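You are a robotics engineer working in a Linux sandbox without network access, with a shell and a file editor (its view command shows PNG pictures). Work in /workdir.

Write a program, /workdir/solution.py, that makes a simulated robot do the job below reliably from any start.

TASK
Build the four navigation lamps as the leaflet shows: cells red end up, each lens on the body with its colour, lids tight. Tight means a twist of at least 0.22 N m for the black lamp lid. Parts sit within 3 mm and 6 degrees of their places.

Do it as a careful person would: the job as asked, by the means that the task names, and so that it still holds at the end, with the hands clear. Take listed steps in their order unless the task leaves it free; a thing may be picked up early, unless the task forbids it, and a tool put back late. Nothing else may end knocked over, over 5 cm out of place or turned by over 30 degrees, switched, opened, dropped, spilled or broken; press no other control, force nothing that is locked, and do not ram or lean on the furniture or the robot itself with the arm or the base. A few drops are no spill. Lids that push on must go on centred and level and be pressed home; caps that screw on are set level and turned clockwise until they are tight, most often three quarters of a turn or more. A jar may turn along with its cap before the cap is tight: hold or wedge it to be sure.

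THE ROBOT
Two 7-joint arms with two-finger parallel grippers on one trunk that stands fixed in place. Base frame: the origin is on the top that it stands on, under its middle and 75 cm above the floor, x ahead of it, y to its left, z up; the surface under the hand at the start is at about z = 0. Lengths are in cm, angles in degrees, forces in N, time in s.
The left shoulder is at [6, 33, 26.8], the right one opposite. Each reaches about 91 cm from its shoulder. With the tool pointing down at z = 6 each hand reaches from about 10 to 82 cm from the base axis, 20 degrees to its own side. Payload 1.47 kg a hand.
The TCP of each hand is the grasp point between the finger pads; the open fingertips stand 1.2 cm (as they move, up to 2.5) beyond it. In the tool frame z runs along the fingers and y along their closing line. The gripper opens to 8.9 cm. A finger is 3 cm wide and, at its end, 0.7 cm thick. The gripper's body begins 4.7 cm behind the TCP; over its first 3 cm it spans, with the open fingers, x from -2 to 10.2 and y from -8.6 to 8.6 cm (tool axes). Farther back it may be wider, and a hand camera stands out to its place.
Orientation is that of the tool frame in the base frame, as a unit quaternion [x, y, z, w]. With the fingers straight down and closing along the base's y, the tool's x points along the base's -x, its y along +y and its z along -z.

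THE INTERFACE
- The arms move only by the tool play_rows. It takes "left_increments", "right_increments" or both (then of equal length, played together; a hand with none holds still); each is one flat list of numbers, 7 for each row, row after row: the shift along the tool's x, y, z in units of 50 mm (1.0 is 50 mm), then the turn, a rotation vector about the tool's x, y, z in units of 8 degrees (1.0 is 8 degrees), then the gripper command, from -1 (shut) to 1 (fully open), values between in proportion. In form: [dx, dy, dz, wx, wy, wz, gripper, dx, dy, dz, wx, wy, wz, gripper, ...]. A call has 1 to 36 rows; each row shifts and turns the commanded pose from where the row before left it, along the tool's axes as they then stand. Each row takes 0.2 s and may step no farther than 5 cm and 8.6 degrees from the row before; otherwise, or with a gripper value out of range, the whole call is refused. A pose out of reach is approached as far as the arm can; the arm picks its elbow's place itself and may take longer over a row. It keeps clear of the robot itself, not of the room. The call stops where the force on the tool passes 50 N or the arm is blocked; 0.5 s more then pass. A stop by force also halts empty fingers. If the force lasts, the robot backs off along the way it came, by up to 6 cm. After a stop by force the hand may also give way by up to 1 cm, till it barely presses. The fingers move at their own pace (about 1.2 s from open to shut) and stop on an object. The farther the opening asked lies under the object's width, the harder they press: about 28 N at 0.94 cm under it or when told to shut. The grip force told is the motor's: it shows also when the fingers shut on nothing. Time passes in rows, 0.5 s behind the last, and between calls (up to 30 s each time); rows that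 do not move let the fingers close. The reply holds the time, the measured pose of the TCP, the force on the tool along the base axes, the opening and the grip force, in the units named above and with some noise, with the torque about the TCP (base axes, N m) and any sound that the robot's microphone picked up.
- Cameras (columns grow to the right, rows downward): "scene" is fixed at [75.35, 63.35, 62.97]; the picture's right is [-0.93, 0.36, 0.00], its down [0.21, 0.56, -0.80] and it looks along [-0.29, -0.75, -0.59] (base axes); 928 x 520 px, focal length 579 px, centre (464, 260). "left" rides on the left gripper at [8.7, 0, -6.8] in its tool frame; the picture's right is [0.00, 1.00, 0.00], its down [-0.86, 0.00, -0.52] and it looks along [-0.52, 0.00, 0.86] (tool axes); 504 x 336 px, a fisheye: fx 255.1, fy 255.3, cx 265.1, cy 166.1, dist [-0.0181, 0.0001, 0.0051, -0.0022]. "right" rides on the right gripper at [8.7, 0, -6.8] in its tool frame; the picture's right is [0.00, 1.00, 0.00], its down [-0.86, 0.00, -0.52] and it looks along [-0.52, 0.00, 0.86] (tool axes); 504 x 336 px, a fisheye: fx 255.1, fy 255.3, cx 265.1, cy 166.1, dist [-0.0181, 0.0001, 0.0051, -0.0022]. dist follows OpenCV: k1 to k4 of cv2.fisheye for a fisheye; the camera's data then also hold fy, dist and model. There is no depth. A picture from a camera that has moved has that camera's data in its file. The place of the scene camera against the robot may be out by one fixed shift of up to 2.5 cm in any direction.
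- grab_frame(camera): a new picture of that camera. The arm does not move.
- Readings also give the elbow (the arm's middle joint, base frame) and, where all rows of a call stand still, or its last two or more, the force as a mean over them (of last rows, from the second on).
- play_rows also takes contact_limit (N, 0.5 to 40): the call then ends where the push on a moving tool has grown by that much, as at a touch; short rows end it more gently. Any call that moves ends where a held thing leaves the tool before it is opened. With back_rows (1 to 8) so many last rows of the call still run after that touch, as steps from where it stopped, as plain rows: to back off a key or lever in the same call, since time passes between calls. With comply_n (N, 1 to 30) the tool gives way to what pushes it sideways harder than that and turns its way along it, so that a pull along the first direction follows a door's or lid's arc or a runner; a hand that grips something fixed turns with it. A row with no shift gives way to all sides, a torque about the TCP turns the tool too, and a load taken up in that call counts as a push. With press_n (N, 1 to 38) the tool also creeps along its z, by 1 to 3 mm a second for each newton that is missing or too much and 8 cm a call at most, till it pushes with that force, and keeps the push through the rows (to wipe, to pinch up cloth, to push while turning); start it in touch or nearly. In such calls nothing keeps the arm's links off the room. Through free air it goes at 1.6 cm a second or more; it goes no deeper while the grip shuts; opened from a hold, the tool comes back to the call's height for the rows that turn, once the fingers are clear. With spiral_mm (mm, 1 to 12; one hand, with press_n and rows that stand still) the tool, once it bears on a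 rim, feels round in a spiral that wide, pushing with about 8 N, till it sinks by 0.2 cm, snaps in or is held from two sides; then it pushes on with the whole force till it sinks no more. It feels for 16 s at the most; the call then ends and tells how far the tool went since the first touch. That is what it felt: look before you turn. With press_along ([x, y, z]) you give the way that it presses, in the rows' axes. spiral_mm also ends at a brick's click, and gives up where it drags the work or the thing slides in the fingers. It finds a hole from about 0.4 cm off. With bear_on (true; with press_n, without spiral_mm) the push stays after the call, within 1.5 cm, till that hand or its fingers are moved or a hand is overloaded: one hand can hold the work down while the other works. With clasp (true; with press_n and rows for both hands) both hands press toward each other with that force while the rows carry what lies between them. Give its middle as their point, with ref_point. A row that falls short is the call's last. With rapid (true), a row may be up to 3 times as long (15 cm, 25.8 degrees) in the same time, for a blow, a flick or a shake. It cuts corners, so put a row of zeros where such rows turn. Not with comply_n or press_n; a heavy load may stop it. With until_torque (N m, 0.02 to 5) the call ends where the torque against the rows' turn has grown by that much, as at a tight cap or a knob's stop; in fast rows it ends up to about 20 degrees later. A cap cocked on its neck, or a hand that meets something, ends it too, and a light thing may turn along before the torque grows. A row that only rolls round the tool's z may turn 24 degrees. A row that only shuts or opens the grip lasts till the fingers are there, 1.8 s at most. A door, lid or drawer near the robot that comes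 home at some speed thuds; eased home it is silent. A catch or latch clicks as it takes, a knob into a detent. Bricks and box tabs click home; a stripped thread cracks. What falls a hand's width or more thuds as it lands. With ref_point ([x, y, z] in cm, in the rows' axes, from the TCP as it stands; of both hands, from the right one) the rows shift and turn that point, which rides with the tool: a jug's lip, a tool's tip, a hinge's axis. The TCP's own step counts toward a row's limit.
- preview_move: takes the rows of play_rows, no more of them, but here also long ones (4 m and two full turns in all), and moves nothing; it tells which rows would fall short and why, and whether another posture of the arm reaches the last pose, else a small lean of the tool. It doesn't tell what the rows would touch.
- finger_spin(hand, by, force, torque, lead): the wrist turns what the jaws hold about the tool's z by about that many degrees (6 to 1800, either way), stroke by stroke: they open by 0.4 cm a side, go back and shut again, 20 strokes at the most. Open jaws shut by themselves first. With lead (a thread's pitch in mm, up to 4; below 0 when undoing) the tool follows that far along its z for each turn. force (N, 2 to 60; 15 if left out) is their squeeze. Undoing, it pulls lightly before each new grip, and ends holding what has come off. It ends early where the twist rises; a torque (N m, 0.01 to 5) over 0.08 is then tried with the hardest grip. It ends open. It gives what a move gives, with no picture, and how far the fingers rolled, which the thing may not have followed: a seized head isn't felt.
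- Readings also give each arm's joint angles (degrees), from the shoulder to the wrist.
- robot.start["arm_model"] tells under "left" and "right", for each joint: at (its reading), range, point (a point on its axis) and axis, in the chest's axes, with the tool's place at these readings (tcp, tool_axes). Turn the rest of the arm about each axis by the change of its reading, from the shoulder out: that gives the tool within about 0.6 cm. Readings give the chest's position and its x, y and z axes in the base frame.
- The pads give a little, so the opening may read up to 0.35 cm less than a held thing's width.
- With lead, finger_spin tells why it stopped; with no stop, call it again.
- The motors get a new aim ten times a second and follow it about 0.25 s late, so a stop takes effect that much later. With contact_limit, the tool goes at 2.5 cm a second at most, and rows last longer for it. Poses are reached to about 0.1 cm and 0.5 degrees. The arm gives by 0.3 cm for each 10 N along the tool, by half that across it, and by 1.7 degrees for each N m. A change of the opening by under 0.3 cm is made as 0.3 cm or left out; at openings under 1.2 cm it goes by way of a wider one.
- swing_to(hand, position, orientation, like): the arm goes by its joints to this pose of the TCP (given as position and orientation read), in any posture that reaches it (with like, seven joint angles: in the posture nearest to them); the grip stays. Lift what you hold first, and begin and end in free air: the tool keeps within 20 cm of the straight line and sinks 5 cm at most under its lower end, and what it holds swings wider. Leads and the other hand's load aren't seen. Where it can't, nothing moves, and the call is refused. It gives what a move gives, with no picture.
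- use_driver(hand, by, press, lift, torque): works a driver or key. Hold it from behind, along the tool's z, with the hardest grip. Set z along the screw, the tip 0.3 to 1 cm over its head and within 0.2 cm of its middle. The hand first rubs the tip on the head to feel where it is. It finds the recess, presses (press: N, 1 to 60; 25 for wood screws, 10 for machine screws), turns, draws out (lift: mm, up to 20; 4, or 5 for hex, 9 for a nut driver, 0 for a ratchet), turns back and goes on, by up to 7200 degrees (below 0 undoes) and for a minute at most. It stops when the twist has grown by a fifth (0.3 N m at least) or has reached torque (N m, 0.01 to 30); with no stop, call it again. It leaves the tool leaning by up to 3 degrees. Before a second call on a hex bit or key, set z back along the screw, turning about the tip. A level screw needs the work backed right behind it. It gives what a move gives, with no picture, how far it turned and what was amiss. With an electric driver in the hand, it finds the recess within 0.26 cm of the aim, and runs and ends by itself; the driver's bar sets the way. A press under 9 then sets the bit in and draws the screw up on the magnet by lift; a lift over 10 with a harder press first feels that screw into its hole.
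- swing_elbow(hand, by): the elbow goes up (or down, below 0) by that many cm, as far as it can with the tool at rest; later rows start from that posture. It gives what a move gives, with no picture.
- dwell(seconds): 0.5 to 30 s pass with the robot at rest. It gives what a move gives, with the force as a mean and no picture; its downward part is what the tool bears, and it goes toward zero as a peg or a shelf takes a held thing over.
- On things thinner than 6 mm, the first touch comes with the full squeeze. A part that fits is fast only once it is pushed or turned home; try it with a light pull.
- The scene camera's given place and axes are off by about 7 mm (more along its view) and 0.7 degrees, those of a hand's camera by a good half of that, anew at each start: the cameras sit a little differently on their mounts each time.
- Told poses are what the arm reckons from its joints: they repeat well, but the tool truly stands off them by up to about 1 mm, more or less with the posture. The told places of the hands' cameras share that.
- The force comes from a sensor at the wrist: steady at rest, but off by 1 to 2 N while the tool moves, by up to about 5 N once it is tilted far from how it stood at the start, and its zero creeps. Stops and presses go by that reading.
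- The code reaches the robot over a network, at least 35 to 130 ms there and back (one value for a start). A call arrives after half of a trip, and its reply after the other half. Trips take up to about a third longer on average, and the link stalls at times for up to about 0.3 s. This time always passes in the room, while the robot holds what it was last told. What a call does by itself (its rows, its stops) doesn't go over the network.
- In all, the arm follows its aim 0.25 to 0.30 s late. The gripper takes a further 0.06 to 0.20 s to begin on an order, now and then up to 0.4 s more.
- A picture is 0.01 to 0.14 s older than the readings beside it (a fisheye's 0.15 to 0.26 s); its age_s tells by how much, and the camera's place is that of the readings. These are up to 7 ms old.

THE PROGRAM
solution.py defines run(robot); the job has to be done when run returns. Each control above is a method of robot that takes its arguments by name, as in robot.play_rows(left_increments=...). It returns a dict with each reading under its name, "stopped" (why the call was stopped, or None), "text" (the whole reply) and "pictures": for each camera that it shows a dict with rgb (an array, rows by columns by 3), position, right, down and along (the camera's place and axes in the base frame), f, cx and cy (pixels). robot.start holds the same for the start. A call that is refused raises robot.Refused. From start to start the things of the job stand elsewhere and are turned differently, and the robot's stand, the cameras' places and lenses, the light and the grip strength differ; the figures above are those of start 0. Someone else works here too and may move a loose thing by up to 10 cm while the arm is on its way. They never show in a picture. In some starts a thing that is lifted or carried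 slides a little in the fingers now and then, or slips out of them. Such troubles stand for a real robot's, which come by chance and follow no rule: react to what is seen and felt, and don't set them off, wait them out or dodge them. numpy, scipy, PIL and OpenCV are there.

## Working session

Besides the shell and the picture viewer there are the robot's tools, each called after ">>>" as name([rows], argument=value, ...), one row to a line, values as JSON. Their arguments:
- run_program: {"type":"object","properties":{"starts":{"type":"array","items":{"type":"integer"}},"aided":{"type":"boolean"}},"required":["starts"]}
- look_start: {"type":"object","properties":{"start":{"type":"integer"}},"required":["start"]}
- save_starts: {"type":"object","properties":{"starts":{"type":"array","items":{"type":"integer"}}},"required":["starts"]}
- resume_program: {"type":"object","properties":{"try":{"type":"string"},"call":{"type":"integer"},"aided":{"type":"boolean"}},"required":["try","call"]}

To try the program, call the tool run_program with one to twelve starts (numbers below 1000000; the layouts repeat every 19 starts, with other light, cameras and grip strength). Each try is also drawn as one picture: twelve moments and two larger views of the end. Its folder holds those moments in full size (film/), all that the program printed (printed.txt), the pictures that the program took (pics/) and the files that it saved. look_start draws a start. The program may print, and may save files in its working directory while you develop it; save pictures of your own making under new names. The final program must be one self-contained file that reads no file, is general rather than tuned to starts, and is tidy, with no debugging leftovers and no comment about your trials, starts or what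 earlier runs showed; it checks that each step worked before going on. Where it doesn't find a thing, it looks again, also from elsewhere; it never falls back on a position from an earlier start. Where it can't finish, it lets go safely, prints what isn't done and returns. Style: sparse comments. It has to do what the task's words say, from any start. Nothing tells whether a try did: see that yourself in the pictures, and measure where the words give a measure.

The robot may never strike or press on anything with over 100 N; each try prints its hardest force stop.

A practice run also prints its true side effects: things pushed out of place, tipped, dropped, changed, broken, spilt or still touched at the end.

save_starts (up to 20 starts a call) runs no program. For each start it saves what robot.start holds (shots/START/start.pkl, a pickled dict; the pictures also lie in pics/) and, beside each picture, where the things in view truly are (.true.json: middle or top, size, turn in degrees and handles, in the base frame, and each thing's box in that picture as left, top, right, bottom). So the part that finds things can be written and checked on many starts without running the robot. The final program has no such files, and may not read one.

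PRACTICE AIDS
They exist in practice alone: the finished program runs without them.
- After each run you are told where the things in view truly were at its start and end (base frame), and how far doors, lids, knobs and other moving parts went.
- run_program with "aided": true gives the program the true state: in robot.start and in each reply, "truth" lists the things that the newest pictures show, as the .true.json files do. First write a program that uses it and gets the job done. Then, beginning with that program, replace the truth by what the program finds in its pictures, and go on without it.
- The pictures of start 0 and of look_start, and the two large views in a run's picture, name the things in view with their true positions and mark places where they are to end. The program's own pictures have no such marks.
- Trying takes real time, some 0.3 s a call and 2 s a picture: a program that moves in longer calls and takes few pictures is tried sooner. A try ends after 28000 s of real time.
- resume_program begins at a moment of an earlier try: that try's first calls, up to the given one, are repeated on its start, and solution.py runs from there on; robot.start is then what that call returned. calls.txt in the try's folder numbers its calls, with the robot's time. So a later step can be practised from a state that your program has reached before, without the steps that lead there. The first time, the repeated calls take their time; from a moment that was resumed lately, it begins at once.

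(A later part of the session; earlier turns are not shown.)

```bash
cd /workdir && cat src/b_world.py src/d_plan.py
```

```text
# ---------------------------------------------------------------- the bench

# The score at which a sighting is believed, and how much more it takes for a part in an odd pose.
SURE, ODD = 1.15, 0.25


def cells_of(points):
    index = np.round((points[..., :2] - GRID[0, 0, :2]) / STEP).astype(int)
    return np.clip(index[..., 0], 0, GRID.shape[0] - 1), np.clip(index[..., 1], 0, GRID.shape[1] - 1)


def disc(radius, step=STEP):
    span = np.arange(-int(radius / step), int(radius / step) + 1) * step
    return (np.hypot(span[:, None], span) <= radius + 1e-6).astype(np.uint8)


def filled(points):
    """The grid cells within the convex hull of the points."""
    mask = np.zeros(GRID.shape[:2], np.uint8)
    cv2.fillConvexPoly(mask, cv2.convexHull(np.stack(cells_of(points)[::-1], -1).astype(np.int32)), 1)
    return mask > 0


def patches(mask, width, area):
    """The connected patches of a mask that are that wide and that large, largest first."""
    mask = cv2.morphologyEx(mask.astype(np.uint8), cv2.MORPH_OPEN, np.ones((int(width / STEP) | 1,) * 2, np.uint8))
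    _, labels, stats, _ = cv2.connectedComponentsWithStats(mask)
    return [labels == i + 1 for i in np.argsort(-stats[1:, 4]) if stats[i + 1, 4] * STEP ** 2 > area]


def blobs(shots, name, z, radius, region, hollow=0.0, solids=(), sign=1):
    """Places at about that height where a disc or ring of a colour stands out, best first."""
    grid = GRID[::2, ::2] + z * UP
    views = np.array([shot.plan_view([name], grid, solids)[0] for shot in shots])
    mean = np.nansum(views, 0) / np.maximum((~np.isnan(views)).sum(0), 1)
    span = np.arange(-9, 10) * 2 * STEP
    r = np.hypot(span[:, None], span)
    inside = (r >= hollow) & (r <= radius + 0.05)
    outside = (r > radius + 0.3) & (r < radius + 1.5) | (r < hollow - 0.9)
    kernel = sign * (inside / inside.sum() - 0.9 * outside / outside.sum())
    match = cv2.filter2D(mean.astype(np.float32), -1, kernel) * region[::2, ::2]
    best = (match == maximum_filter(match, 5)) & (match > 0.08)
    return grid[best][np.argsort(-match[best])], np.sort(match[best])[::-1]


def overlap(a, b):
    core = replace(a, radius=a.radius - 0.45, height=a.height - 0.9)
    return b.distance(np.vstack([core.rims(12), core.centre])).min() < 0


class Bench:
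    """The table with its boards and leaflet, the rack and the loose parts."""

    def __init__(self, bases):
        self.bases, self.rack, self.parts, self.failures = bases, Rack(), [], []
        self.table = self.free = np.ones(GRID.shape[:2], bool)
        self.ground = np.zeros(GRID.shape[:2], np.float32)

    def solids(self, skip=None):
        return self.rack.solids() + [part for part in self.parts if part is not skip]

    def failures_at(self, part):
        return [grasp for grasp in self.failures if np.linalg.norm(grasp.part.centre - part.centre) < 1.2]

    def showing(self, shots, part):
        """The pictures with a free view of the part's middle, nearest first."""
        solids, free = self.solids(part), []
        for shot in shots:
            sight = part.centre + np.outer(np.linspace(0.1, 1, 40), shot.eye - part.centre)
            if (shot.sees(part.centre[None], solids_for(shot, solids, part))[0]
                    and np.all(self.ground[cells_of(sight)] < np.maximum(sight[:, 2], 3))):
                free.append(shot)
        return sorted(free, key=lambda shot: np.linalg.norm(shot.eye - part.centre))

    def map_ground(self, shots):
        coarse = GRID[::2, ::2]
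        views = np.array([shot.plan_view(["table"], coarse) + shot.plan_view(["table", "wood"], coarse + BOARD_TOP * UP)
                          for shot in shots])
        blue, beside, wood = (cv2.resize(m, GRID.shape[1::-1]) for m in np.nansum(views, 0).astype(np.float32))
        self.table = filled(GRID[np.any(patches(blue > 0.8, 1.5, 60), 0)])
        self.table[[0, -1]] = self.table[:, [0, -1]] = False
        self.ground[:] = 0
        for board in patches(self.table & (wood > 0.6 + 3 * beside), 1.0, 120):
            self.ground[filled(cv2.boxPoints(cv2.minAreaRect(GRID[board][:, :2].astype(np.float32))))] = BOARD_TOP
        hidden = self.table & (blue < 0.5) & (self.ground == 0) & ~filled(self.rack.corners(1.5))
        for stand in patches(hidden & (GRID[..., 0] < self.rack.origin[0]), 7.0, 100):
            front = np.where(stand, GRID[..., 0], 0).max(0)
            self.ground = np.maximum(self.ground, np.clip(LEAFLET_SLOPE * (front - GRID[..., 0]), 0, LEAFLET_TOP),
                                     dtype=np.float32)
        self.free = self.table & (self.ground <= BOARD_TOP)
        for base in self.bases:
            self.free &= np.linalg.norm(GRID[..., :2] - base[:2], axis=-1) > 10

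    def map_holder(self, shots):
        """Raises the ground round the holes of the cell holder, full or empty."""
        cells = [part.centre for part in self.parts if part.kind == "cell" and part.foot[2] > 0.5 < part.axis[2]]
        spots, match = blobs(shots, "value", HOLDER_TOP, 0.7, self.free & (self.ground > 0), sign=-1)
        holes = [spot for spot, dark in zip(spots, match) if dark > 25 and all(s.distance(spot) > 1 for s in self.solids())]
        spots = np.array(cells + holes).reshape(-1, 3) * (1, 1, 0)
        steps = np.linalg.norm(spots[:, None] - spots, axis=2)
        spots = spots[(np.abs(steps - HOLDER_PITCH) < 0.45).sum(1) >= 2]
        if len(spots):
            centre, size, tilt = cv2.minAreaRect(spots[:, :2].astype(np.float32))
            self.ground[filled(cv2.boxPoints((centre, np.add(size, 2 * HOLDER_RIM), tilt)))] = HOLDER_TOP

    def guesses(self, shots, sample, odd, region):
        """For each promising place, the poses that a part may have there."""
        name, radius, half = paint(sample), sample.radius, sample.height / 2
        lying = [heading(h) for h in range(0, 180 if sample.kind == "lens" else 360, 30)]
        if sample.kind == "cell":
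            looks = [("red", 4.9, 0, 1.8, [UP])]
            if odd:
                looks = [(end, z, 0, offset, lying) for end, offset in (("red", 1.8), ("blue", -1.7)) for z in (1.3, 2.8)]
                looks.append(("blue", 4.2, 0, -1.4, [-UP]))
        elif sample.kind == "lens":
            looks = [(name, 9.8 if odd else 5.1, 1.9, half, [UP])] + [(name, z, 0, 0, lying) for z in (2.6, 3.6) if odd]
        else:
            looks = [(name, 1.4, 0, 0.3, [UP])]
            if odd:
                looks += [(name, 3.3, 0, 0.3, [UP]), (name, radius + 0.6, 0, 0, lying)]
        hiding = self.solids() if odd else ()
        free = region & self.table & (cv2.dilate(self.free.astype(np.uint8), disc(3.0 * odd)) > 0)
        found = [(blobs(shots, name, z, radius, free, hollow, hiding)[0], offset, axes)
                 for name, z, hollow, offset, axes in looks]
        if sample.kind == "ring" and not odd:
            plate = region & filled(self.rack.corners(2.5))
            found.append((blobs(shots, "value", PLATE_TOP + 1.4, 0.3, plate, 0, self.solids(), -1)[0], half, [UP]))
            found.append((blobs(shots, "led", PLATE_TOP + 1.3, 1.5, plate, 0.9, self.solids())[0], half, [UP]))
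        for spots, offset, axes in found:
            clear = np.min([solid.distance(spots) for solid in self.solids()], 0) > 0.1
            yield [[sample.moved(spot - offset * axis, axis) for axis in axes] for spot in spots[clear]]

    def examine(self, guess, shots, solids):
        """How sure it is that there is such a part near the guess, and that part."""
        part, agree = locate(guess, shots, solids)
        part = right_way(part, shots, solids)
        score, views = likeness(part, shots, solids)
        return (score + agree - 0.15 * len(self.failures_at(part))) * (views >= 2), part

    def sight_loose(self, shots, kind, colour, count, odd, region):
        """Scored sightings of such parts standing about, or on request in odd poses."""
        solids, plate = self.solids(), filled(self.rack.corners())
        for places in self.guesses(shots, Part.make(kind, colour, (0, 0, 0)), odd, region):
            for poses in places[:count + (20 if odd else 6)]:
                near = self.showing(shots, poses[0])[:6]
                guess = max(poses, key=lambda g: likeness(g, near[:3], solids)[0])
                score, part = self.examine(guess, near, solids)
                cell = cells_of(part.centre)
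                low = PLATE_TOP + 0.2 - part.drop if plate[cell] else -0.5
                high = 6.0 if odd and kind == "lens" else HOLDER_TOP + 0.6
                rests = self.table[cell] and low < part.centre[2] - part.drop < high
                if rests and not any(overlap(part, other) for other in solids):
                    yield score - ODD * (odd or part.axis[2] < 0.9), part

    def sight_on_lamps(self, shots, kind, colour):
        """The same for parts that have landed on a lamp; a cell that has fallen into a well counts as fitted."""
        for seat in self.rack.vacant(kind):
            home, solids = self.rack.seated(seat, colour), self.rack.around(seat) + self.parts
            near = [s for s in shots if np.linalg.norm(s.eye - home.centre) < 30 and s.sees(home.top[None])[0]]
            if len(near) < 2:
                continue
            if kind == "cell" and self.rack.shows(seat, colour, near):
                self.rack.filled[seat] = colour
                continue
            rises = np.arange(0, home.shape.entry - home.shape.seat + 0.5, 0.8)
            guess = max((home.moved(home.centre + rise * UP) for rise in rises), key=lambda g: likeness(g, near, solids)[0])
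            score, part = self.examine(guess, near, solids)
            if not any(overlap(part, self.rack.seated(other)) for other in self.rack.filled if other[0] == kind):
                yield score - ODD, part

    def believe(self, sightings, least):
        for score, part in sorted(sightings, key=lambda sighting: -sighting[0]):
            if score > least and self.lacks(part) and not any(overlap(part, other) for other in self.parts):
                self.parts.append(part)

    def wanted(self):
        """Kind, colour and number of the parts that are neither in a lamp nor known to lie about."""
        known = [(p.kind, p.colour) for p in self.parts] + [(seat[0], c) for seat, c in self.rack.filled.items()]
        return [(kind, colour, count - known.count((kind, colour))) for kind, colour, count in STOCK
                if count > known.count((kind, colour))]

    def lacks(self, part):
        return any(wanted[:2] == (part.kind, part.colour) for wanted in self.wanted())

    def spot_wanted(self, shots, region=True, least=SURE):
        """Adds the wanted parts that the pictures show, trying the likelier poses first."""
        sightings = []
        for odd in (False, True):
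            for kind, colour, count in self.wanted():
                sightings += self.sight_loose(shots, kind, colour, count, odd, region)
                if odd:
                    sightings += self.sight_on_lamps(shots, kind, colour)
                self.believe(sightings, SURE)
        self.believe(sightings, least)

    def forget_gone(self, shots):
        """Drops the parts that the pictures show not to be where they were; gives them."""
        gone = []
        for part in self.parts:
            near = [s for s in self.showing(shots, part) if np.linalg.norm(s.eye - part.centre) < 34]
            if absent(part, near, self.solids(part)):
                gone.append(part)
        self.parts = [part for part in self.parts if part not in gone]
        return gone


class Relief:
    """The heights of all that stands on the bench, each widened by several margins."""
    MARGINS = (0.0, 0.25, 0.6, 1.2)

    def __init__(self, bench, solids):
        tops = np.zeros_like(bench.ground)
        flanges = [column(bench.rack.spot(lamp), 2.9, PLATE_TOP, 1.8) for lamp in range(4)]
        shapes = [bench.rack.corners() + PLATE_TOP * UP] + [solid.rims() for solid in flanges + solids]
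        for points in sorted(shapes, key=lambda p: p[:, 2].max()):
            tops[filled(points)] = points[:, 2].max()
        self.height = np.maximum(bench.ground, tops)
        self.layers = np.stack([cv2.dilate(self.height, disc(margin)) for margin in self.MARGINS], -1)

    def depth(self, points):
        """For each margin, how deep the lowest of these points lies in the relief."""
        return (self.layers[cells_of(points)] - points[:, 2:]).max(0)

    def crowding(self, arm, pose, opening):
        """A cost for how near the hand and the forearm come to things."""
        depth = self.depth(np.concatenate([placed(pose, hand_points(round(opening, 1))), arm.forearm(pose)]))
        return float(np.clip(depth[1:], 0, (0.8, 1.0, 1.0)) @ (40, 3, 1)) + HOPELESS * (depth[0] > 0.45)


# ---------------------------------------------------------------- planning

# slack: how far above the pose the fingers may come to rest on something and still be shut.
Grasp = namedtuple("Grasp", "arm part pose opening slack")
CRUISE = 12.6
DETOUR = 12.0
MOST_LEAN = {"cell": 7.0, "ring": 26.0, "lens": 26.0, "lid": 3.5}


def cheapest_first(options, extra):
    """Yields (cost, option) in order; extra gives the share of the cost that is slow to reckon."""
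    heap = [(cost, i, False, option) for i, (cost, option) in enumerate(options) if cost < HOPELESS]
    heapq.heapify(heap)
    while heap:
        cost, i, whole, option = heapq.heappop(heap)
        if not whole:
            heapq.heappush(heap, (cost + extra(option), i, True, option))
        elif cost < HOPELESS:
            yield cost, option


def frame_of(part):
    """The direction from which a part is taken, the point to pinch, and the room below that point."""
    shape = part.shape
    if not part.lies:
        top = part.axis * np.sign(part.axis[2])
        return top, part.centre + top * (shape.height - shape.bite) / 2, shape.height - shape.bite / 2 - 0.24
    top = unit(UP - part.axis[2] * part.axis)
    return top, part.centre + part.axis * max(shape.height / 2 - 1.2, 0), shape.radius - 0.2


def grasp_pose(part, yaw, pitch, slide, roll):
    top, pinch, room = frame_of(part)
    axes = turn(part.axis, roll) @ tipping(UP, top) @ pointing_down(pinch, yaw, pitch).axes
    held = part.to_tool(Pose(pinch, axes))
    if held.crosswise:
        pinch = part.centre + top * max(part.radius - 0.7, 0)
    pinch = pinch + slide * (part.axis if part.lies and not held.crosswise else unit(np.cross(axes[:, 1], -top)))
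    room -= 0.02 * abs(roll)
    cos, sin, _ = heading(abs(pitch))
    bite = part.shape.bite / 2
    aside = 0.0 if room - 1.5 * sin > bite * cos else np.clip(pitch / 25, -1, 1)
    bite = min(bite, (room - (1.5 - abs(aside)) * sin) / cos)
    return Pose(pinch - axes @ (-aside, 0, fingertip(held.span) - bite), axes)


def approaches(part):
    """Yaw, pitch, offset along the pads and roll about the part for taking it, each with a cost."""
    if part.lies:
        slides = (0, 1.1, -1.1) + (-2.3, -3.4) * (part.height > 4)
        for yaw in np.degrees(np.arctan2(part.axis[1], part.axis[0])) + np.array([0, 180]):
            yield from ((yaw, pitch, 0, 0, 0) for pitch in (-35, 52, 60))
            for skew, pitch, slide, roll in itertools.product((0, -16, 16), (0, -16, 16), slides, (0, -14, 14)):
                yield yaw + skew, pitch, slide, roll, abs(skew) / 3 + abs(pitch) / 8 + abs(slide) + abs(roll) / 5
            for pitch, slide in itertools.product((0, -20, 20, -38, 45), (0, -1, 1)):
                yield yaw + 90, pitch, slide * (0.3 if abs(pitch) > 30 else 0.9), 0, 4 + abs(pitch) / 15 + abs(slide)
        return
    for yaw in range(0, 360, 15):
        yield from ((yaw, 0, slide, 0, 4 * abs(slide)) for slide in (0, -1.0, 1.0))
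        if yaw % 30 == 0:
            yield from ((yaw, pitch, 0, 0, abs(pitch) / 8) for pitch in (12, -12, 24, -24))
            yield from ((yaw, pitch, 0, 0, 0) for pitch in (-35, 52, 60) if part.axis[2] < 0)


def lean_of(held):
    """The pitch of the tool at which the held part is upright."""
    return 90.0 if held.crosswise else float(np.degrees(np.arctan2(held.axis[0], -held.axis[2])))


def resting_pitch(held):
    """The pitch at which to set the held part down, and by how many right angles it is then off upright."""
    lean = lean_of(held)
    return next((lean - 90 * tip, abs(tip)) for tip in (0, 1, -1, 2, -2) if -42 < lean - 90 * tip < 63)


def holding(held, foot, yaw):
    """The pose of the hand that has the held part above this point, upright if it can."""
    pitch, tip = resting_pitch(held)
    axes = pointing_down(foot, yaw, pitch).axes
    axis = axes @ held.axis
    axes = tipping(axis, axis * (1, 1, 0) if tip == 1 else (1 - tip) * UP) @ axes
    return Pose(foot + (held.radius if tip == 1 else held.height / 2) * UP - axes @ held.centre, axes)


def cruising(pose, held=None):
    """The pose raised till the fingers and their load clear the posts."""
    low = -2.5 * pose.axes[2, 2] + 1.5 * abs(pose.axes[2, 0]) + 3.0 * abs(pose.axes[2, 1])
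    if held:
        load = held.to_world(Pose(np.zeros(3), pose.axes))
        low = max(low, load.drop - load.centre[2])
    return at_height(pose, max(CRUISE + low, pose.at[2]))


def seat_point(rack, seat):
    return rack.spot(*seat[1:]) + SHAPES[seat[0]].seat * UP


def fits_directly(held):
    centred = held.kind != "lid" or abs(held.centre[0]) < 0.5
    return centred and abs(lean_of(held)) < MOST_LEAN[held.kind]


def grasps(bench, arms, parts, seat, relief=None):
    """Ways to take one of the parts with a view to that seat, cheapest first."""
    options, reliefs, target = [], {}, seat_point(bench.rack, seat)
    for part in parts:
        caught = bench.rack.thread_under(part)
        for yaw, pitch, slide, roll, cost in approaches(part):
            if caught and cost:
                continue
            pose = grasp_pose(part, yaw, pitch, slide, roll)
            held = part.to_tool(pose)
            gaps = (1.8,) if 0.1 < abs(held.axis[1]) < 0.7 else (1.8, 0.9)
            slacks = (0, 0.6) if held.crosswise else (0,) if pitch or roll else (0, 0.85 if part.lies else 0.6)
            for arm in arms:
                onward = DETOUR * (1 + 1.5 * resting_pitch(held)[1])
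                if fits_directly(held):
                    there = arm.azimuth(Pose(target, DOWN)) + (180 if pitch >= 0 else 0)
                    onward = min(onward, arm.stretch(cruising(holding(held, target, there), held)))
                total = cost + onward + arm.strain(pose) + max(arm.stretch(cruising(pose, held)) - arm.stretch(pose), 0)
                total += 6 * abs(pose.axes[2, 1]) + 1.5 * (arm is not arms[0]) + max(-arm.sign * pose.at[1], 0) / 6
                options += [(total + 2 * (gap < 1) + 10 * (slack > 0), Grasp(arm, part, pose, held.span + gap, slack))
                            for gap in gaps for slack in slacks]

    def hindrance(grasp):
        arm, part, pose, opening, slack = grasp
        if part not in reliefs:
            reliefs[part] = relief or Relief(bench, bench.solids(part))
        repeats = sum(20 * (old.pose.axes[:, 1] @ pose.axes[:, 1]) ** 4 + 4 * (old.arm is arm)
                      + 4 * (np.trace(old.pose.axes.T @ pose.axes) > 2.9) for old in bench.failures_at(part) if slack < old.slack)
        return reliefs[part].crowding(arm, shifted(pose, slack * UP), opening) + 50 * np.tanh(repeats / 50)

    return cheapest_first(options, hindrance)


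def seatings(bench, arm, seat):
    """Yaws at which the arm may put its load into that seat, best first."""
    rack, held, foot = bench.rack, arm.held, seat_point(bench.rack, seat)
    if not fits_directly(held):
        return iter(())
    relief = Relief(bench, [s for s in bench.solids() if np.linalg.norm((s.centre - rack.spot(seat[1]))[:2]) > 2])
    now, options = arm.bearing(arm.aim), []
    for yaw in (rack.yaw, rack.yaw + 180) if held.kind == "cell" else range(0, 360, 15):
        pose = cruising(holding(held, foot, yaw), held)
        if held.kind == "lid":
            options.append((arm.stretch(pose) + abs(arm.bearing(pose) - 130) / 30 + HOPELESS * (arm.bearing(pose) > 145), yaw))
        else:
            options.append((arm.strain(pose) + abs(arm.bearing(pose) - now) / 200, yaw))
    ranked = cheapest_first(options, lambda yaw: relief.crowding(arm, holding(held, foot, yaw), held.span + 1.4))
    return (yaw for cost, yaw in ranked if cost < 2 * DETOUR)


def resting_places(bench, arm, arms, seat):
    """Poses in which to set the load down on a free, level spot, so as to take it better from there."""
    held, relief = arm.held, Relief(bench, bench.solids())
    size = max(held.radius, held.height / 2 * (resting_pitch(held)[1] == 1))
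    ground = bench.ground
    level = cv2.dilate(relief.height, disc(size + 1.5)) - cv2.erode(ground, disc(size + 1.5)) < 0.05
    roomy = cv2.dilate(relief.height, disc(size + 3.5)) < PLATE_TOP + 0.3
    inland = cv2.erode(bench.free.astype(np.uint8), disc(size + 4.0), borderValue=0) > 0
    spots = (GRID + ground[..., None] * UP)[::8, ::8][(level & roomy & inland)[::8, ::8]]
    target = seat_point(bench.rack, seat)
    taker = min(arms, key=lambda a: a.stretch(cruising(Pose(target, DOWN))))
    if arm.stretch(Pose(target * (1, 1, 0) + 19 * UP, DOWN)) < 4:
        taker = arm

    def awkwardness(spot):
        hand = Pose(spot + 12 * UP, DOWN)
        return arm.stretch(hand) + taker.stretch(hand) + (np.linalg.norm(spot - arm.aim.at) + np.linalg.norm(spot - target)) / 20

    options = []
    for spot in sorted(spots, key=awkwardness)[:60]:
        for yaw in range(0, 360, 30):
            pose = holding(held, spot, yaw)
            options.append((awkwardness(spot) + arm.strain(pose) + arm.stretch(cruising(pose, held)), pose))

    def onward(pose):
        part = held.to_world(pose)
        cost = relief.crowding(arm, shifted(pose, abs(pose.axes[2, 0]) * 1.2 * UP), held.span + 1.4)
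        if part.lies and cost < DETOUR:
            cost += next(grasps(bench, [arm], [part], seat, relief), (HOPELESS,))[0] - DETOUR
        return cost

    return (pose for _, pose in cheapest_first(options, onward))
```

```bash
cd /workdir && cat src/e_job.py
```

```text
# ---------------------------------------------------------------- the job

# Viewpoints of the left hand (x, y, z, yaw, pitch); the right hand takes their mirror images.
SURVEY = ((38, 40, 26, 180, 0), (34, 32, 26, 110, 10), (54, 42, 25, -100, 10), (64, 32, 23, 180, 10),
          (58, 20, 25, 90, 10), (44, 18, 25, 60, 0), (50, 6, 24, 170, 0))
LID_TORQUE = 0.36
# How far above its seat a part may be let go: cells and rings slide the rest, lids are screwed down.
LET_GO_ABOVE = {"cell": 1.6, "ring": 1.0, "lens": 0.22, "lid": 0.8}
# Offsets along the tool's x and y at which a part that bears on a rim is tried again.
NUDGES = ([0 * UP] * 2 + [0.14 * heading(way) for way in (0, 180, 60, 240, 120, 300)]
          + [0.28 * heading(way) for way in (0, 180, 45, 225, 135, 315, 90, 270)])


class GiveUp(Exception):
    pass


class Job:
    def __init__(self, robot):
        self.robot = robot
        self.arms = [Arm(robot, "right"), Arm(robot, "left")]
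        self.bench = Bench([arm.shoulder for arm in self.arms])
        self.rack = self.bench.rack

    # ---- getting about

    def use(self, arm):
        """The arm at work is the first of the two; the other one waits at its own side."""
        if arm is not self.arms[0]:
            self.park(self.arms[0])
            self.arms.reverse()

    def park(self, arm):
        self.travel(arm, arm.facing(WAITING * (1, arm.sign, 1)), rest=0)

    def route(self, arm, goal):
        """Waypoints up, across and down that keep the hand and its load above all on the way."""
        relief, points = Relief(self.bench, self.bench.solids()), hand_points(round(max(arm.opening, arm.width), 1))
        if arm.held:
            points = np.concatenate([points, arm.held.rims()])
        start, end = cruising(arm.aim, arm.held), cruising(goal, arm.held)
        for _ in range(3):
            across = arm.path([start, end], 2.5)[len(arm.path([start], 2.5)) - 1:]
            lack = max(relief.depth(placed(pose, points))[-1] for pose in across) + 0.5
            if lack <= 0:
                break
            start, end = (at_height(p, max(p.at[2], min(start.at[2], end.at[2]) + lack + 1.0)) for p in (start, end))
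        return [start] * (2 if start.at[2] > arm.aim.at[2] + 0.5 else 0) + [end] * (2 if end.at[2] > goal.at[2] + 0.5 else 0) + [goal]

    def travel(self, arm, goal, rest=2, then=()):
        postures = arm.postures(self.route(arm, goal) + list(then))
        if postures:
            sag = 1.5 if np.abs(postures[0] - arm.joints).max() < 45 else 5.5
            arm.go(at_height(arm.aim, max(arm.aim.at[2], cruising(at_height(arm.aim, 0), arm.held).at[2] + sag)))
            for joints in postures:
                arm.swing(joints)
        arm.go(*self.route(arm, goal), rest=rest)
        if arm.stopped and not arm.dropped:
            arm.go(shifted(arm.aim, 4.0 * UP))
            arm.read(self.robot.swing_elbow(hand=arm.side, by=20))
            arm.go(*self.route(arm, at_height(goal, max(goal.at[2], arm.aim.at[2]))), goal, rest=rest)

    def view(self, arm, pose):
        self.travel(arm, pose)
        return arm.look()

    # ---- finding things

    def sweep(self, arm, twist=0):
        self.use(arm)
        arm.opening = WIDE
        return [self.view(arm, pointing_down((x, y * arm.sign, z), (yaw + twist) * arm.sign, pitch))
                for x, y, z, yaw, pitch in SURVEY]

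    def calibrate(self, arm, shots):
        """Finds the rack, and on it the camera's colour cast and the error of its mount."""
        if self.rack.search(shots, known=self.rack.colours[0] is not None) < 0.4:
            return []
        close = [self.view(arm, arm.facing(self.rack.origin + z * UP, bearing * arm.sign, pitch))
                 for bearing, z, pitch in ((110, 15.5, 0), (35, 17, 20), (-35, 16, -15), (-110, 15.5, 0))]
        self.rack.balance(close)
        if self.rack.fit(close + shots[-1:], (8, 6, 4, 3, 2, 1.5, 1.5), calibrate=True) < 0.7:
            arm.camera.__init__()
            return []
        self.rack.read_colours(close)
        return close

    def survey(self):
        self.park(self.arms[1])
        shots = []
        for arm in list(self.arms):
            for twist in (0, 25, -10):
                wide = self.sweep(arm, twist)
                close = self.calibrate(arm, wide)
                if close:
                    break
            else:
                raise GiveUp("the rack was not found")
            shots += wide + close
        self.bench.map_ground(shots)
        self.bench.spot_wanted(shots)
        self.bench.map_holder(shots)

    def look_round(self, arm, point):
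        """Pictures of a place from three sides."""
        self.use(arm)
        arm.opening = WIDE
        span = GRID[self.bench.table][:, 1]
        point = np.array([np.clip(point[0], 34, 66), np.clip(point[1], span.min() + 14, span.max() - 14), 22.0])
        while arm.stretch(Pose(point, DOWN)) > 1 and np.linalg.norm(point - arm.shoulder) > 40:
            point -= unit(point - arm.shoulder) * (1, 1, 0)
        first = np.sign(arm.bearing(arm.aim)) or 1
        poses = [arm.facing(point, bearing * first) for bearing in (110, 0, -110)]
        return [self.view(arm, shifted(pose, 2.0 * pose.axes[:, 0])) for pose in poses]

    def search_near(self, arm, point):
        shots = self.look_round(arm, point)
        if np.linalg.norm((point - self.rack.origin)[:2]) < 16:
            self.find_rack(arm, shots)
        self.bench.forget_gone(shots)
        self.bench.spot_wanted(shots, np.linalg.norm(GRID[..., :2] - point[:2], axis=-1) < 24)

    def search_all(self, twist):
        shots = [shot for arm in list(self.arms) for shot in self.sweep(arm, twist)]
        self.bench.forget_gone(shots)
        self.bench.spot_wanted(shots, least=SURE - 1.5 * ODD)

    def sight_rack(self, shots, reaches=(4, 2.5, 1.5, 1.5)):
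        before = self.rack.origin, self.rack.yaw
        if self.rack.fit(shots, reaches) > 0.62:
            return True
        self.rack.origin, self.rack.yaw = before
        return False

    def find_rack(self, arm, shots):
        before = self.rack.origin, self.rack.yaw
        for attempt in range(3):
            if self.sight_rack(shots):
                return
            if self.rack.search(shots, known=True) > 0.3 and self.sight_rack(shots, (8, 6, 4, 3, 2, 1.5)):
                return
            self.rack.origin, self.rack.yaw = before
            shots = shots[-3:] + [self.view(arm, arm.facing(before[0] * (1, 1, 0) + (-4, 0, 24 + attempt), bearing))
                                  for bearing in (-90 + 20 * attempt, 20 * attempt, 90)]
        raise GiveUp("the rack was lost from sight")

    # ---- handling

    def refine(self, part, shots):
        """The part's pose from fresh pictures, or None if it isn't there."""
        solids = self.bench.solids(part)
        new, agree = fit_part(part, shots, solids, fine=(3.0, 2.0, 1.5, 1.5), shift=0.3, tilt=5.0)
        if agree < 0.6:
            new, agree = locate(part, shots, solids)
        new = right_way(new, shots, solids)
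        if agree < 0.45 or any(absent(new, [shot], solids) for shot in shots):
            return None
        if angle(new.axis, UP) < 6:
            new = fit_part(new.moved(new.centre, UP), shots, solids, fine=(1.5, 1.5), tilt=0.01)[0]
        part.centre, part.axis = new.centre, new.axis
        return part

    def close_up(self, grasp):
        """Pictures of the part from the side and from just above the grasp; none if the scene has changed."""
        arm, part, pose, arm.opening, _ = grasp
        side = -np.sign(arm.bearing(pose) - arm.bearing(arm.aim)) or 1
        side *= 1 if abs(arm.bearing(pose) + 70 * side) < 125 else -1
        aside = arm.facing(cruising(Pose(part.centre + 6 * UP, DOWN)).at, arm.bearing(pose) + 70 * side)
        if arm.stretch(aside) > 3.5:
            aside = cruising(Pose(pose.at + 4 * UP, turn(pose.axes[:, 2], -50 * side) @ pose.axes))
        first = self.view(arm, aside)
        gone = self.bench.forget_gone([first])
        if gone:
            self.search_near(arm, gone[0].centre)
            return []
        clear = Relief(self.bench, self.bench.solids()).depth(placed(pose, hand_points(round(arm.opening, 1))))[-1] + 0.3
        return [first, self.view(arm, shifted(pose, max(frame_of(part)[1][2] + 6.5 - pose.at[2], clear) * UP))]

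    def take(self, grasp):
        """Looks at the part, feels its way down, grips and lifts it; tells whether it is in the hand."""
        arm, part, pose, opening, slack = grasp
        planned, shots = replace(part), self.close_up(grasp)
        if not shots:
            return False
        if not self.refine(part, shots):
            return self.lose(grasp)
        if np.linalg.norm(part.centre - planned.centre) > 0.6 or angle(part.axis, planned.axis) > 9:
            return False
        back, before, tilt = arm.aim, part.centre, tipping(planned.axis, part.axis)
        pose = Pose(part.centre + tilt @ (pose.at - planned.centre), tilt @ pose.axes)
        arm.go(at_height(pose, back.at[2] - 0.5), pose, step=0.5, rest=2, contact_limit=4)
        short = arm.pose.at - pose.at
        if short[2] > slack + (0.22 if arm.stopped else 0.45) or np.linalg.norm(short[:2]) > 0.5:
            self.bench.failures.append(grasp._replace(slack=max(short[2] - 0.2, slack + 0.02)))
            arm.go(back)
            return False
        there = self.refine(part, shots + [arm.look()]) and np.linalg.norm(part.centre - before) < 0.35
        if there:
            arm.grip(0.0)
        held, arm.taken_at = part.to_tool(arm.pose), arm.pose
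        there = there and -0.5 < arm.width - held.span < 0.3
        if there and not self.rack.thread_under(part):
            arm.go(shifted(arm.aim, 2.5 * UP), step=0.5, contact_limit=8)
            if arm.stopped and not arm.dropped:
                arm.go(arm.taken_at)
                there = False
        if not there:
            arm.grip(opening)
            arm.go(back)
            return self.lose(grasp)
        arm.held = held.moved(held.centre * (1, 0, 1), held.axis * ((0, 1, 0) if held.crosswise else (1, 0, 1)))
        self.bench.parts.remove(part)
        return self.still_held(arm)

    def lose(self, grasp):
        self.bench.failures.append(grasp._replace(slack=np.inf))
        self.bench.parts.remove(grasp.part)
        self.search_near(grasp.arm, grasp.part.centre)
        return False

    def still_held(self, arm):
        if arm.width > arm.held.span - 0.5 and not arm.dropped:
            return True
        where, arm.held = arm.pose.at, None
        arm.opening = 0.0
        arm.go(cruising(arm.aim))
        self.search_near(arm, where)
        return False

    def check_hold(self, arm, shot):
        """Measures how the load sits in the fingers; tells whether it has slid or swung there."""
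        was, shot.load = shot.load, None
        now = shot.load = fit_load(was, shot, self.bench.solids())
        arm.held = now.to_tool(arm.pose)
        return np.linalg.norm(now.foot - was.foot) > 0.25 or angle(now.axis, was.axis) > 3

    def let_go(self, arm):
        arm.grip(arm.held.span + 1.3)
        part, arm.held = arm.held.to_world(arm.pose), None
        arm.go(shifted(arm.aim, 4.0 * UP), step=2.5, rest=2)
        return part

    def set_down(self, arm, seat):
        """Puts the load on a free spot, or else back where it was, from where it can be taken anew."""
        places = itertools.islice(resting_places(self.bench, arm, self.arms, seat), 0, 60, 3)
        pose = next((p for p in places if arm.reaches(cruising(arm.aim, arm.held), cruising(p, arm.held), p)), arm.taken_at)
        foot, yaw = arm.held.to_world(pose), swing_and_yaw(pose.axes)[1]
        foot = foot.centre - foot.drop * UP
        self.travel(arm, shifted(pose, 2.5 * UP))
        if not self.still_held(arm):
            return
        if self.check_hold(arm, arm.look()):
            pose = holding(arm.held, foot, yaw)
            arm.go(shifted(pose, 2.0 * UP))
        arm.go(shifted(pose, -0.5 * UP), step=0.25, contact_limit=2.5)
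        if self.still_held(arm):
            part = self.let_go(arm)
            self.bench.parts.append(part.moved(part.centre * (1, 1, 0) + (foot[2] + part.drop) * UP))

    def line_up(self, arm, seat):
        """Brings the load over its seat and measures both; gives the hand's yaw, or None if this grip won't do."""
        for attempt in range(5):
            for yaw in itertools.islice(seatings(self.bench, arm, seat), 3):
                pose = holding(arm.held, seat_point(self.rack, seat), yaw)
                if arm.reaches(cruising(arm.aim, arm.held), cruising(pose, arm.held), pose):
                    break
            else:
                return None
            strokes = [arm.facing(pose.at, -150)] if seat[0] == "lid" else []
            self.travel(arm, cruising(pose, arm.held), then=[pose] + strokes)
            if not self.still_held(arm):
                return None
            shot, spot = arm.look(), seat_point(self.rack, seat)
            slid = self.check_hold(arm, shot)
            if not self.sight_rack([shot]):
                self.find_rack(arm, [shot])
            elif np.linalg.norm(seat_point(self.rack, seat) - spot) < 1.0 and (not slid or attempt > 1):
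                return self.rack.yaw + 180 * round((yaw - self.rack.yaw) / 180) if seat[0] == "cell" else yaw
        return None

    def push_home(self, arm, pose):
        """Lowers the load gently to that pose, or till it touches."""
        above = shifted(pose, (arm.held.shape.entry - arm.held.shape.seat + 0.5) * UP)
        if arm.pose.at[2] < above.at[2]:
            arm.go(at_height(arm.aim, above.at[2]), step=1.0)
        arm.go(at_height(above, arm.aim.at[2]), above, step=0.5, rest=2, contact_limit=5)
        if not arm.stopped:
            miss = (above.at - arm.pose.at) * (1, 1, 0)
            miss *= np.linalg.norm(miss) > 0.04
            arm.go(shifted(above, miss - 0.2 * UP), shifted(pose, miss - 0.2 * UP), step=0.35, contact_limit=5)

    def work_in(self, arm, seat, yaw):
        """Gets the load into its seat, trying next to the aim while it bears on a rim; tells whether it went in."""
        def is_in():
            return arm.held.to_world(arm.pose).foot[2] < seat_point(self.rack, seat)[2] + LET_GO_ABOVE[seat[0]]

        for nudge in NUDGES:
            pose = holding(arm.held, seat_point(self.rack, seat), yaw)
            self.push_home(arm, shifted(pose, turn(UP, yaw) @ nudge))
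            if not self.still_held(arm):
                return False
            if not is_in():
                shot = arm.look()
                self.check_hold(arm, shot)
                self.sight_rack([shot])
            if is_in():
                return True
        arm.go(cruising(arm.aim, arm.held), step=2.0)
        return False

    def screw(self, arm, seat):
        """Turns the lid down in long strokes, then tightens it; tells whether it came tight on its thread."""
        lid, turned = SHAPES["lid"], 0.0
        for stroke in range(3):
            start = arm.bearing(arm.pose)
            arm.play([arm.row(spin=(0, 0, 24))] * max(int((start + 150) / 24), 1), press_n=2.5, until_torque=0.3)
            turned += start - arm.bearing(arm.pose)
            last = arm.stopped or stroke == 2
            arm.grip(2 * lid.radius + 1.0)
            rise = lid.height - lid.bite + fingertip(2 * lid.radius) + max(0.3 - turned / 3600, 0)
            arm.go(Pose(seat_point(self.rack, seat) + rise * UP, tipping(arm.aim.axes[:, 2], -UP) @ arm.aim.axes))
            arm.roll((70 if last else 140) - arm.bearing(arm.pose))
            if last:
                break
            arm.grip(0.0)
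        for _ in range(2):
            arm.read(self.robot.finger_spin(hand=arm.side, by=max(1400 - turned, 400), force=30, torque=LID_TORQUE, lead=1.0))
            turned += arm.reply["fingers rolled"]
            tight = "torque asked" in (arm.stopped or "")
            if tight:
                break
        if tight and turned > 540:
            return True
        arm.read(self.robot.finger_spin(hand=arm.side, by=-min(turned, 1200) - 200, force=30, lead=-1.0))
        return False

    def confirm(self, arm, seat, part):
        """Checks in pictures that the part sits in its seat; otherwise it counts as loose again."""
        shots, spot = [arm.look()], self.rack.seated(seat, part.colour).centre
        for bearing in (70, -70, None):
            self.sight_rack(shots)
            if self.rack.shows(seat, part.colour, shots):
                self.rack.filled[seat] = part.colour
                return
            if bearing:
                shots.append(self.view(arm, arm.facing(cruising(Pose(spot, DOWN)).at, bearing)))
        self.bench.believe(list(self.bench.sight_on_lamps(shots, part.kind, part.colour)), SURE)
        if self.bench.lacks(part):
            self.search_near(arm, spot)

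    def insert(self, arm, seat):
        """Puts the load into its seat; it stays in the hand if that can't be done from this grip."""
        caught = self.rack.thread_under(arm.held.to_world(arm.pose))
        if caught:
            seat = caught
        else:
            yaw = self.line_up(arm, seat)
            if yaw is None or not self.work_in(arm, seat, yaw):
                return
        if seat[0] == "lid" and not self.screw(arm, seat):
            self.bench.parts.append(self.let_go(arm))
        else:
            self.confirm(arm, seat, self.let_go(arm))

    def choose(self, parts, seat):
        """The best grasp that is in reach, with its arm made the one at work."""
        for _, grasp in itertools.islice(grasps(self.bench, self.arms, parts, seat), 12):
            self.use(grasp.arm)
            if grasp.arm.reaches(cruising(grasp.arm.aim), cruising(grasp.pose), grasp.pose):
                return grasp
        return None

    def fill(self, seat):
        kind, lamp, _ = seat
        colour = self.rack.colours[lamp] if kind == "lens" else None
        searches, self.bench.failures = 0, []
        for _ in range(20):
            if seat in self.rack.filled:
                return
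            parts = [part for part in self.bench.parts if part.kind == kind and colour in (None, part.colour)]
            grasp = self.choose([part for part in parts if self.rack.bears(part)] or parts, seat)
            if grasp:
                if self.take(grasp):
                    self.insert(grasp.arm, seat)
                if grasp.arm.held:
                    self.set_down(grasp.arm, seat)
                    if self.bench.wanted():
                        self.search_near(grasp.arm, seat_point(self.rack, seat))
            elif searches < 3:
                self.bench.failures *= not searches
                self.bench.parts = [part for part in self.bench.parts if part not in parts]
                for part in parts:
                    self.search_near(min(self.arms, key=lambda a: np.linalg.norm(a.shoulder - part.centre)), part.centre)
                if not parts:
                    self.search_all((0, 20, -15)[searches])
                searches += 1
            else:
                return

    def seats(self, kind):
        """The vacant seats for a kind of part, those farthest from these parts first."""
        places = [part.centre for part in self.bench.parts if part.kind == kind] or [self.rack.origin]
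        arm = min(self.arms, key=lambda a: np.linalg.norm(a.shoulder - np.mean(places, 0)))
        return sorted(self.rack.vacant(kind), key=lambda seat: -np.linalg.norm(self.rack.spot(*seat[1:]) - arm.shoulder))

    def build(self):
        self.survey()
        for kind in SHAPES:
            while seats := self.seats(kind):
                for seat in seats:
                    self.fill(seat)
                if len(self.seats(kind)) == len(seats):
                    raise GiveUp(f"a {kind} could not be fitted")

    def wind_up(self):
        arm = self.arms[0]
        if arm.held:
            self.set_down(arm, self.seats(arm.held.kind)[0])
        self.park(arm)

    def undone(self):
        return ", ".join(f"{len(self.rack.vacant(kind))} x {kind}" for kind in SHAPES if self.rack.vacant(kind))


def run(robot):
    job = Job(robot)
    for stage in (job.build, job.wind_up):
        try:
            stage()
        except (GiveUp, robot.Refused) as reason:
            print("Stopped:", reason)
    print(f"Not fitted: {job.undone()}" if job.undone() else "All four lamps are built.")
```

```bash
cd /workdir && cat src/z_dev.py && cat leaf2.py && ls runs | tail -30 && ls runs/032_start24 runs/032_start24/film
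```

```text
import pickle, time, traceback
LOG, NOTES = [], []
def note(*a):
    NOTES.append(' '.join(np.array2string(x, precision=2, suppress_small=True) if isinstance(x, np.ndarray) else ('%.2f' % x if isinstance(x, (float, np.floating)) else str(x)) for x in a))
Part.name = property(lambda p: p.colour + ' lens' if p.kind == 'lens' else p.kind)
def brief(x):
    if isinstance(x, Part): return '%s%s/%s' % (x.name, np.round(x.centre, 2).tolist(), np.round(x.axis, 3).tolist())
    if isinstance(x, Arm): return x.side
    if isinstance(x, Pose): return 'P%s y%.0f l%.0f' % (np.round(x.at, 2).tolist(), swing_and_yaw(x.axes)[1], angle(x.axes[:, 2], -UP))
    if isinstance(x, Shot): return 'shot%d' % x.n
    if isinstance(x, (list, tuple)): return '(' + ' '.join(brief(y) for y in x) + ')'
    if isinstance(x, (float, np.floating)): return '%.2f' % x
    if isinstance(x, np.ndarray): return str(np.round(x, 2).tolist())
    return str(x)
FITS = []; CALLS = [0]; DEPTH = [0]; PHASE = ['']
def traced(cls, name):
    f = getattr(cls, name)
    def g(self, *a, **k):
        note(' ' * DEPTH[0] + '>' + name, brief(a)); DEPTH[0] += 1; old = PHASE[0]; PHASE[0] = name
        try: r = f(self, *a, **k)
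        finally: DEPTH[0] -= 1; PHASE[0] = old
        if r is not None: note(' ' * DEPTH[0] + '<' + name, brief(r))
        if name in ('confirm', 'check_hold') and FITS:
            b = max(FITS, key=lambda f: f[1]); note(' ' * DEPTH[0] + ' fits', name, brief(FITS[0]), 'best', brief(b), 'n', len(FITS), 'held', brief(a[0].held), 'filled', len(self.rack.filled)); FITS.clear()
        if name in ('survey', 'search_near', 'search_all'): note('parts', brief(self.bench.parts), 'wanted', self.bench.wanted())
        return r
    setattr(cls, name, g)
for n in 'survey search_near search_all find_rack refine take lose check_hold set_down line_up work_in push_home insert screw confirm fill'.split():
    if hasattr(Job, n): traced(Job, n)
_fit = fit_part
def fit_part(part, shots, *a, **k):
    r = _fit(part, shots, *a, **k)
    if PHASE[0] == 'refine': note(' ' * DEPTH[0] + 'fit', brief(r[0]), r[1])
    if PHASE[0] in ('check_hold', 'confirm'): FITS.append(r)
    return r
_rfit = Rack.fit
def rfit(self, *a, **k):
    r = _rfit(self, *a, **k); note(' ' * DEPTH[0] + 'rack', self.origin, self.yaw, r); return r
Rack.fit = rfit
_read = Arm.read
def read(self, reply, aim=None):
    r = _read(self, reply, aim)
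    note(' ' * DEPTH[0] + '#%d' % CALLS[0], self.side[0], 't%.0f' % reply['time_s'], brief(self.pose), 'err', None if aim is None else self.pose.at - aim.at, 'w', self.width, 'F', self.force, 'J', [int(j) for j in self.joints], self.stopped or '',
         [l for l in reply['text'].split('\n') if l and not l.startswith(('left', 'right', 'chest', 'time', 'stopped', 'truth'))] or '')
    return r
Arm.read = read
_look = Arm.look
def look(self):
    s = _look(self); s.n = len(LOG); c = self.camera; job = JOB[0]
    pic = dict(rgb=s.raw.astype(np.uint8), position=s.told, right=s.told_axes[:, 0], down=s.told_axes[:, 1], along=s.told_axes[:, 2], f=s.focal[0], fy=s.focal[1], cx=s.middle[0], cy=s.middle[1], dist=s.dist[:4][::-1])
    pic['rgb'] = CALLS[0]
    tup = lambda p: p and (p.kind, p.colour, p.centre.copy(), p.axis.copy())
    LOG.append(dict(side=self.side, tag=PHASE[0], pic=pic, pose=tuple(self.pose), w=self.width, truth=TRUTH[0], cam=(c.shift, c.twist, c.gains), held=tup(self.held),
                    rack=(job.rack.origin, job.rack.yaw, list(job.rack.colours), dict(job.rack.filled)), parts=[tup(p) for p in job.bench.parts]))
    note(' ' * DEPTH[0] + '#%d' % CALLS[0], 'shot%d' % s.n)
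    return s
Arm.look = look
JOB, TRUTH = [None], [None]
_init = Job.__init__
def init(self, robot): JOB[0] = self; _init(self, robot)
Job.__init__ = init
class Counting:
    def __init__(s, r): s.r = r; s.start = r.start; s.Refused = r.Refused
    def __getattr__(s, n):
        f = getattr(s.r, n)
        def g(**k):
            CALLS[0] += 1
            try: r = f(**k)
            except s.Refused as e: note('REFUSED', n, e); raise
            if n == 'swing_to': note('SWING', np.array(k['like']))
            if n == 'grab_frame': TRUTH[0] = r.get('truth')
            if n == 'preview_move' and 'every row is in reach' not in r: note('preview', r['text'][:200])
            return r
        return g
_run = run
def run(robot):
    try: _run(Counting(robot))
    except Exception: traceback.print_exc(); note(traceback.format_exc())
    open('notes.txt', 'w').write('\n'.join(NOTES) + '\n'); pickle.dump(LOG, open('log.pkl', 'wb')); np.save('ground.npy', JOB[0].bench.ground)
    T = '\n'.join(NOTES)
    print('filled', len(JOB[0].rack.filled), {n: T.count('>' + n) for n in 'take search_near search_all find_rack lose set_down push_home'.split()}, 'slid', T.count('<check_hold True'), 'left', T.count('left the tool'), 'swings', T.count('SWING'), 'cpu %.0f' % time.process_time())
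import cv2,glob,numpy as np,sys,json,re
# when did the leaflet move? tracks its printed face in the film frames
for run in [r for a in sys.argv[1:] for r in sorted(glob.glob('runs/%s*'%a))]:
    fs=sorted(glob.glob(run+'/film/[0-9]*s.png')); ims=[cv2.imread(f,0) for f in fs]
    c=json.load(open(sorted(glob.glob(run+'/pics/*scene.json'))[0])); R=np.array([c['right'],c['down'],c['along']]); 
    try: g=np.load(run+'/ground.npy')
    except: g=None
    if g is not None:
        i,j=np.nonzero((g>3)&(g<20)); P=np.c_[10+.25*i,-66+.25*j,g[i,j]]
    else:
        P=np.array([(x,y,(33-x)*1.8) for x in np.arange(22,31,.2) for y in np.arange(-10,14,.2)])
    q=(P-c['position'])@R.T; uv=(q[:,:2]/q[:,2:]*c['f']+(c['cx'],c['cy']))*ims[0].shape[1]/(2*c['cx'])
    m=np.zeros_like(ims[0]); cv2.fillConvexPoly(m,cv2.convexHull(uv.astype(np.int32)),255); m=cv2.erode(m,np.ones((15,15),np.uint8))
    p0=cv2.goodFeaturesToTrack(ims[0],200,0.02,4,mask=m); o=[]
    if p0 is None: print(run,'none'); continue
    for f,im in zip(fs[1:],ims[1:]):
        p1,st,err=cv2.calcOpticalFlowPyrLK(ims[0],im,p0,None,winSize=(15,15)); ok=(st[:,0]>0)&(err[:,0]<np.percentile(err[st>0],40))
        o.append((f.split('_')[-1][:-4],np.median(np.linalg.norm((p1-p0)[ok,0],axis=1))))
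    print(run[5:],'L%d'%(int(run.split('start')[1])%19),' '.join('%s:%.1f'%x for x in o) if o[-1][1]>0.4 else 'still')
030_start26
030_start27
030_start30
030_start32
030_start35
030_start36
031_start250
031_start251
031_start252
031_start253
031_start254
031_start255
031_start256
031_start257
031_start258
031_start259
031_start260
031_start261
032_start20
032_start200
032_start21
032_start212
032_start23
032_start24
032_start26
032_start27
032_start29
032_start33
032_start35
032_start36
runs/032_start24:
calls.txt
film
film.png
ground.npy
log.pkl
notes.txt
pics
printed.txt
solution.py

runs/032_start24/film:
00_0s.png
01_56s.png
02_118s.png
03_191s.png
04_304s.png
05_476s.png
06_666s.png
07_862s.png
08_1066s.png
09_1318s.png
10_1637s.png
11_1921s.png
```

```bash
cd /workdir; cat sk.py; cat sub.py
```

```text
import sys,re
run=sys.argv[1]; a=int(sys.argv[2]); b=int(sys.argv[3]) if len(sys.argv)>3 else 10**9
for i,l in enumerate(open('runs/%s/notes.txt'%run),1):
    if a<=i<=b and re.search(r'>take|<take|<refine|>lose|>search|>set_down|DROPPED|stopped in|>fill|<line_up|<work_in|<screw|^parts|REFUSED|preview|<check_hold True',l):
        l=re.sub(r'J \[[^]]*\]','',l.strip()); l=re.sub(r'stopped in row \d+ \(\w+ hand\): (the force on the tool changed)?','STOP ',l)
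        if l.startswith('parts'): l='parts '+' '.join(re.findall(sys.argv[4] if len(sys.argv)>4 else r'cell\[[^ ]*.*?\]/\[.*?\]',l))[-110:]+l[l.index('wanted'):]
        print(i,l[:150])
def sub(f,a,b):
    f='src/'+f+'.py'; s=open(f).read(); assert s.count(a)==1,(f,s.count(a),a); open(f,'w').write(s.replace(a,b))
```

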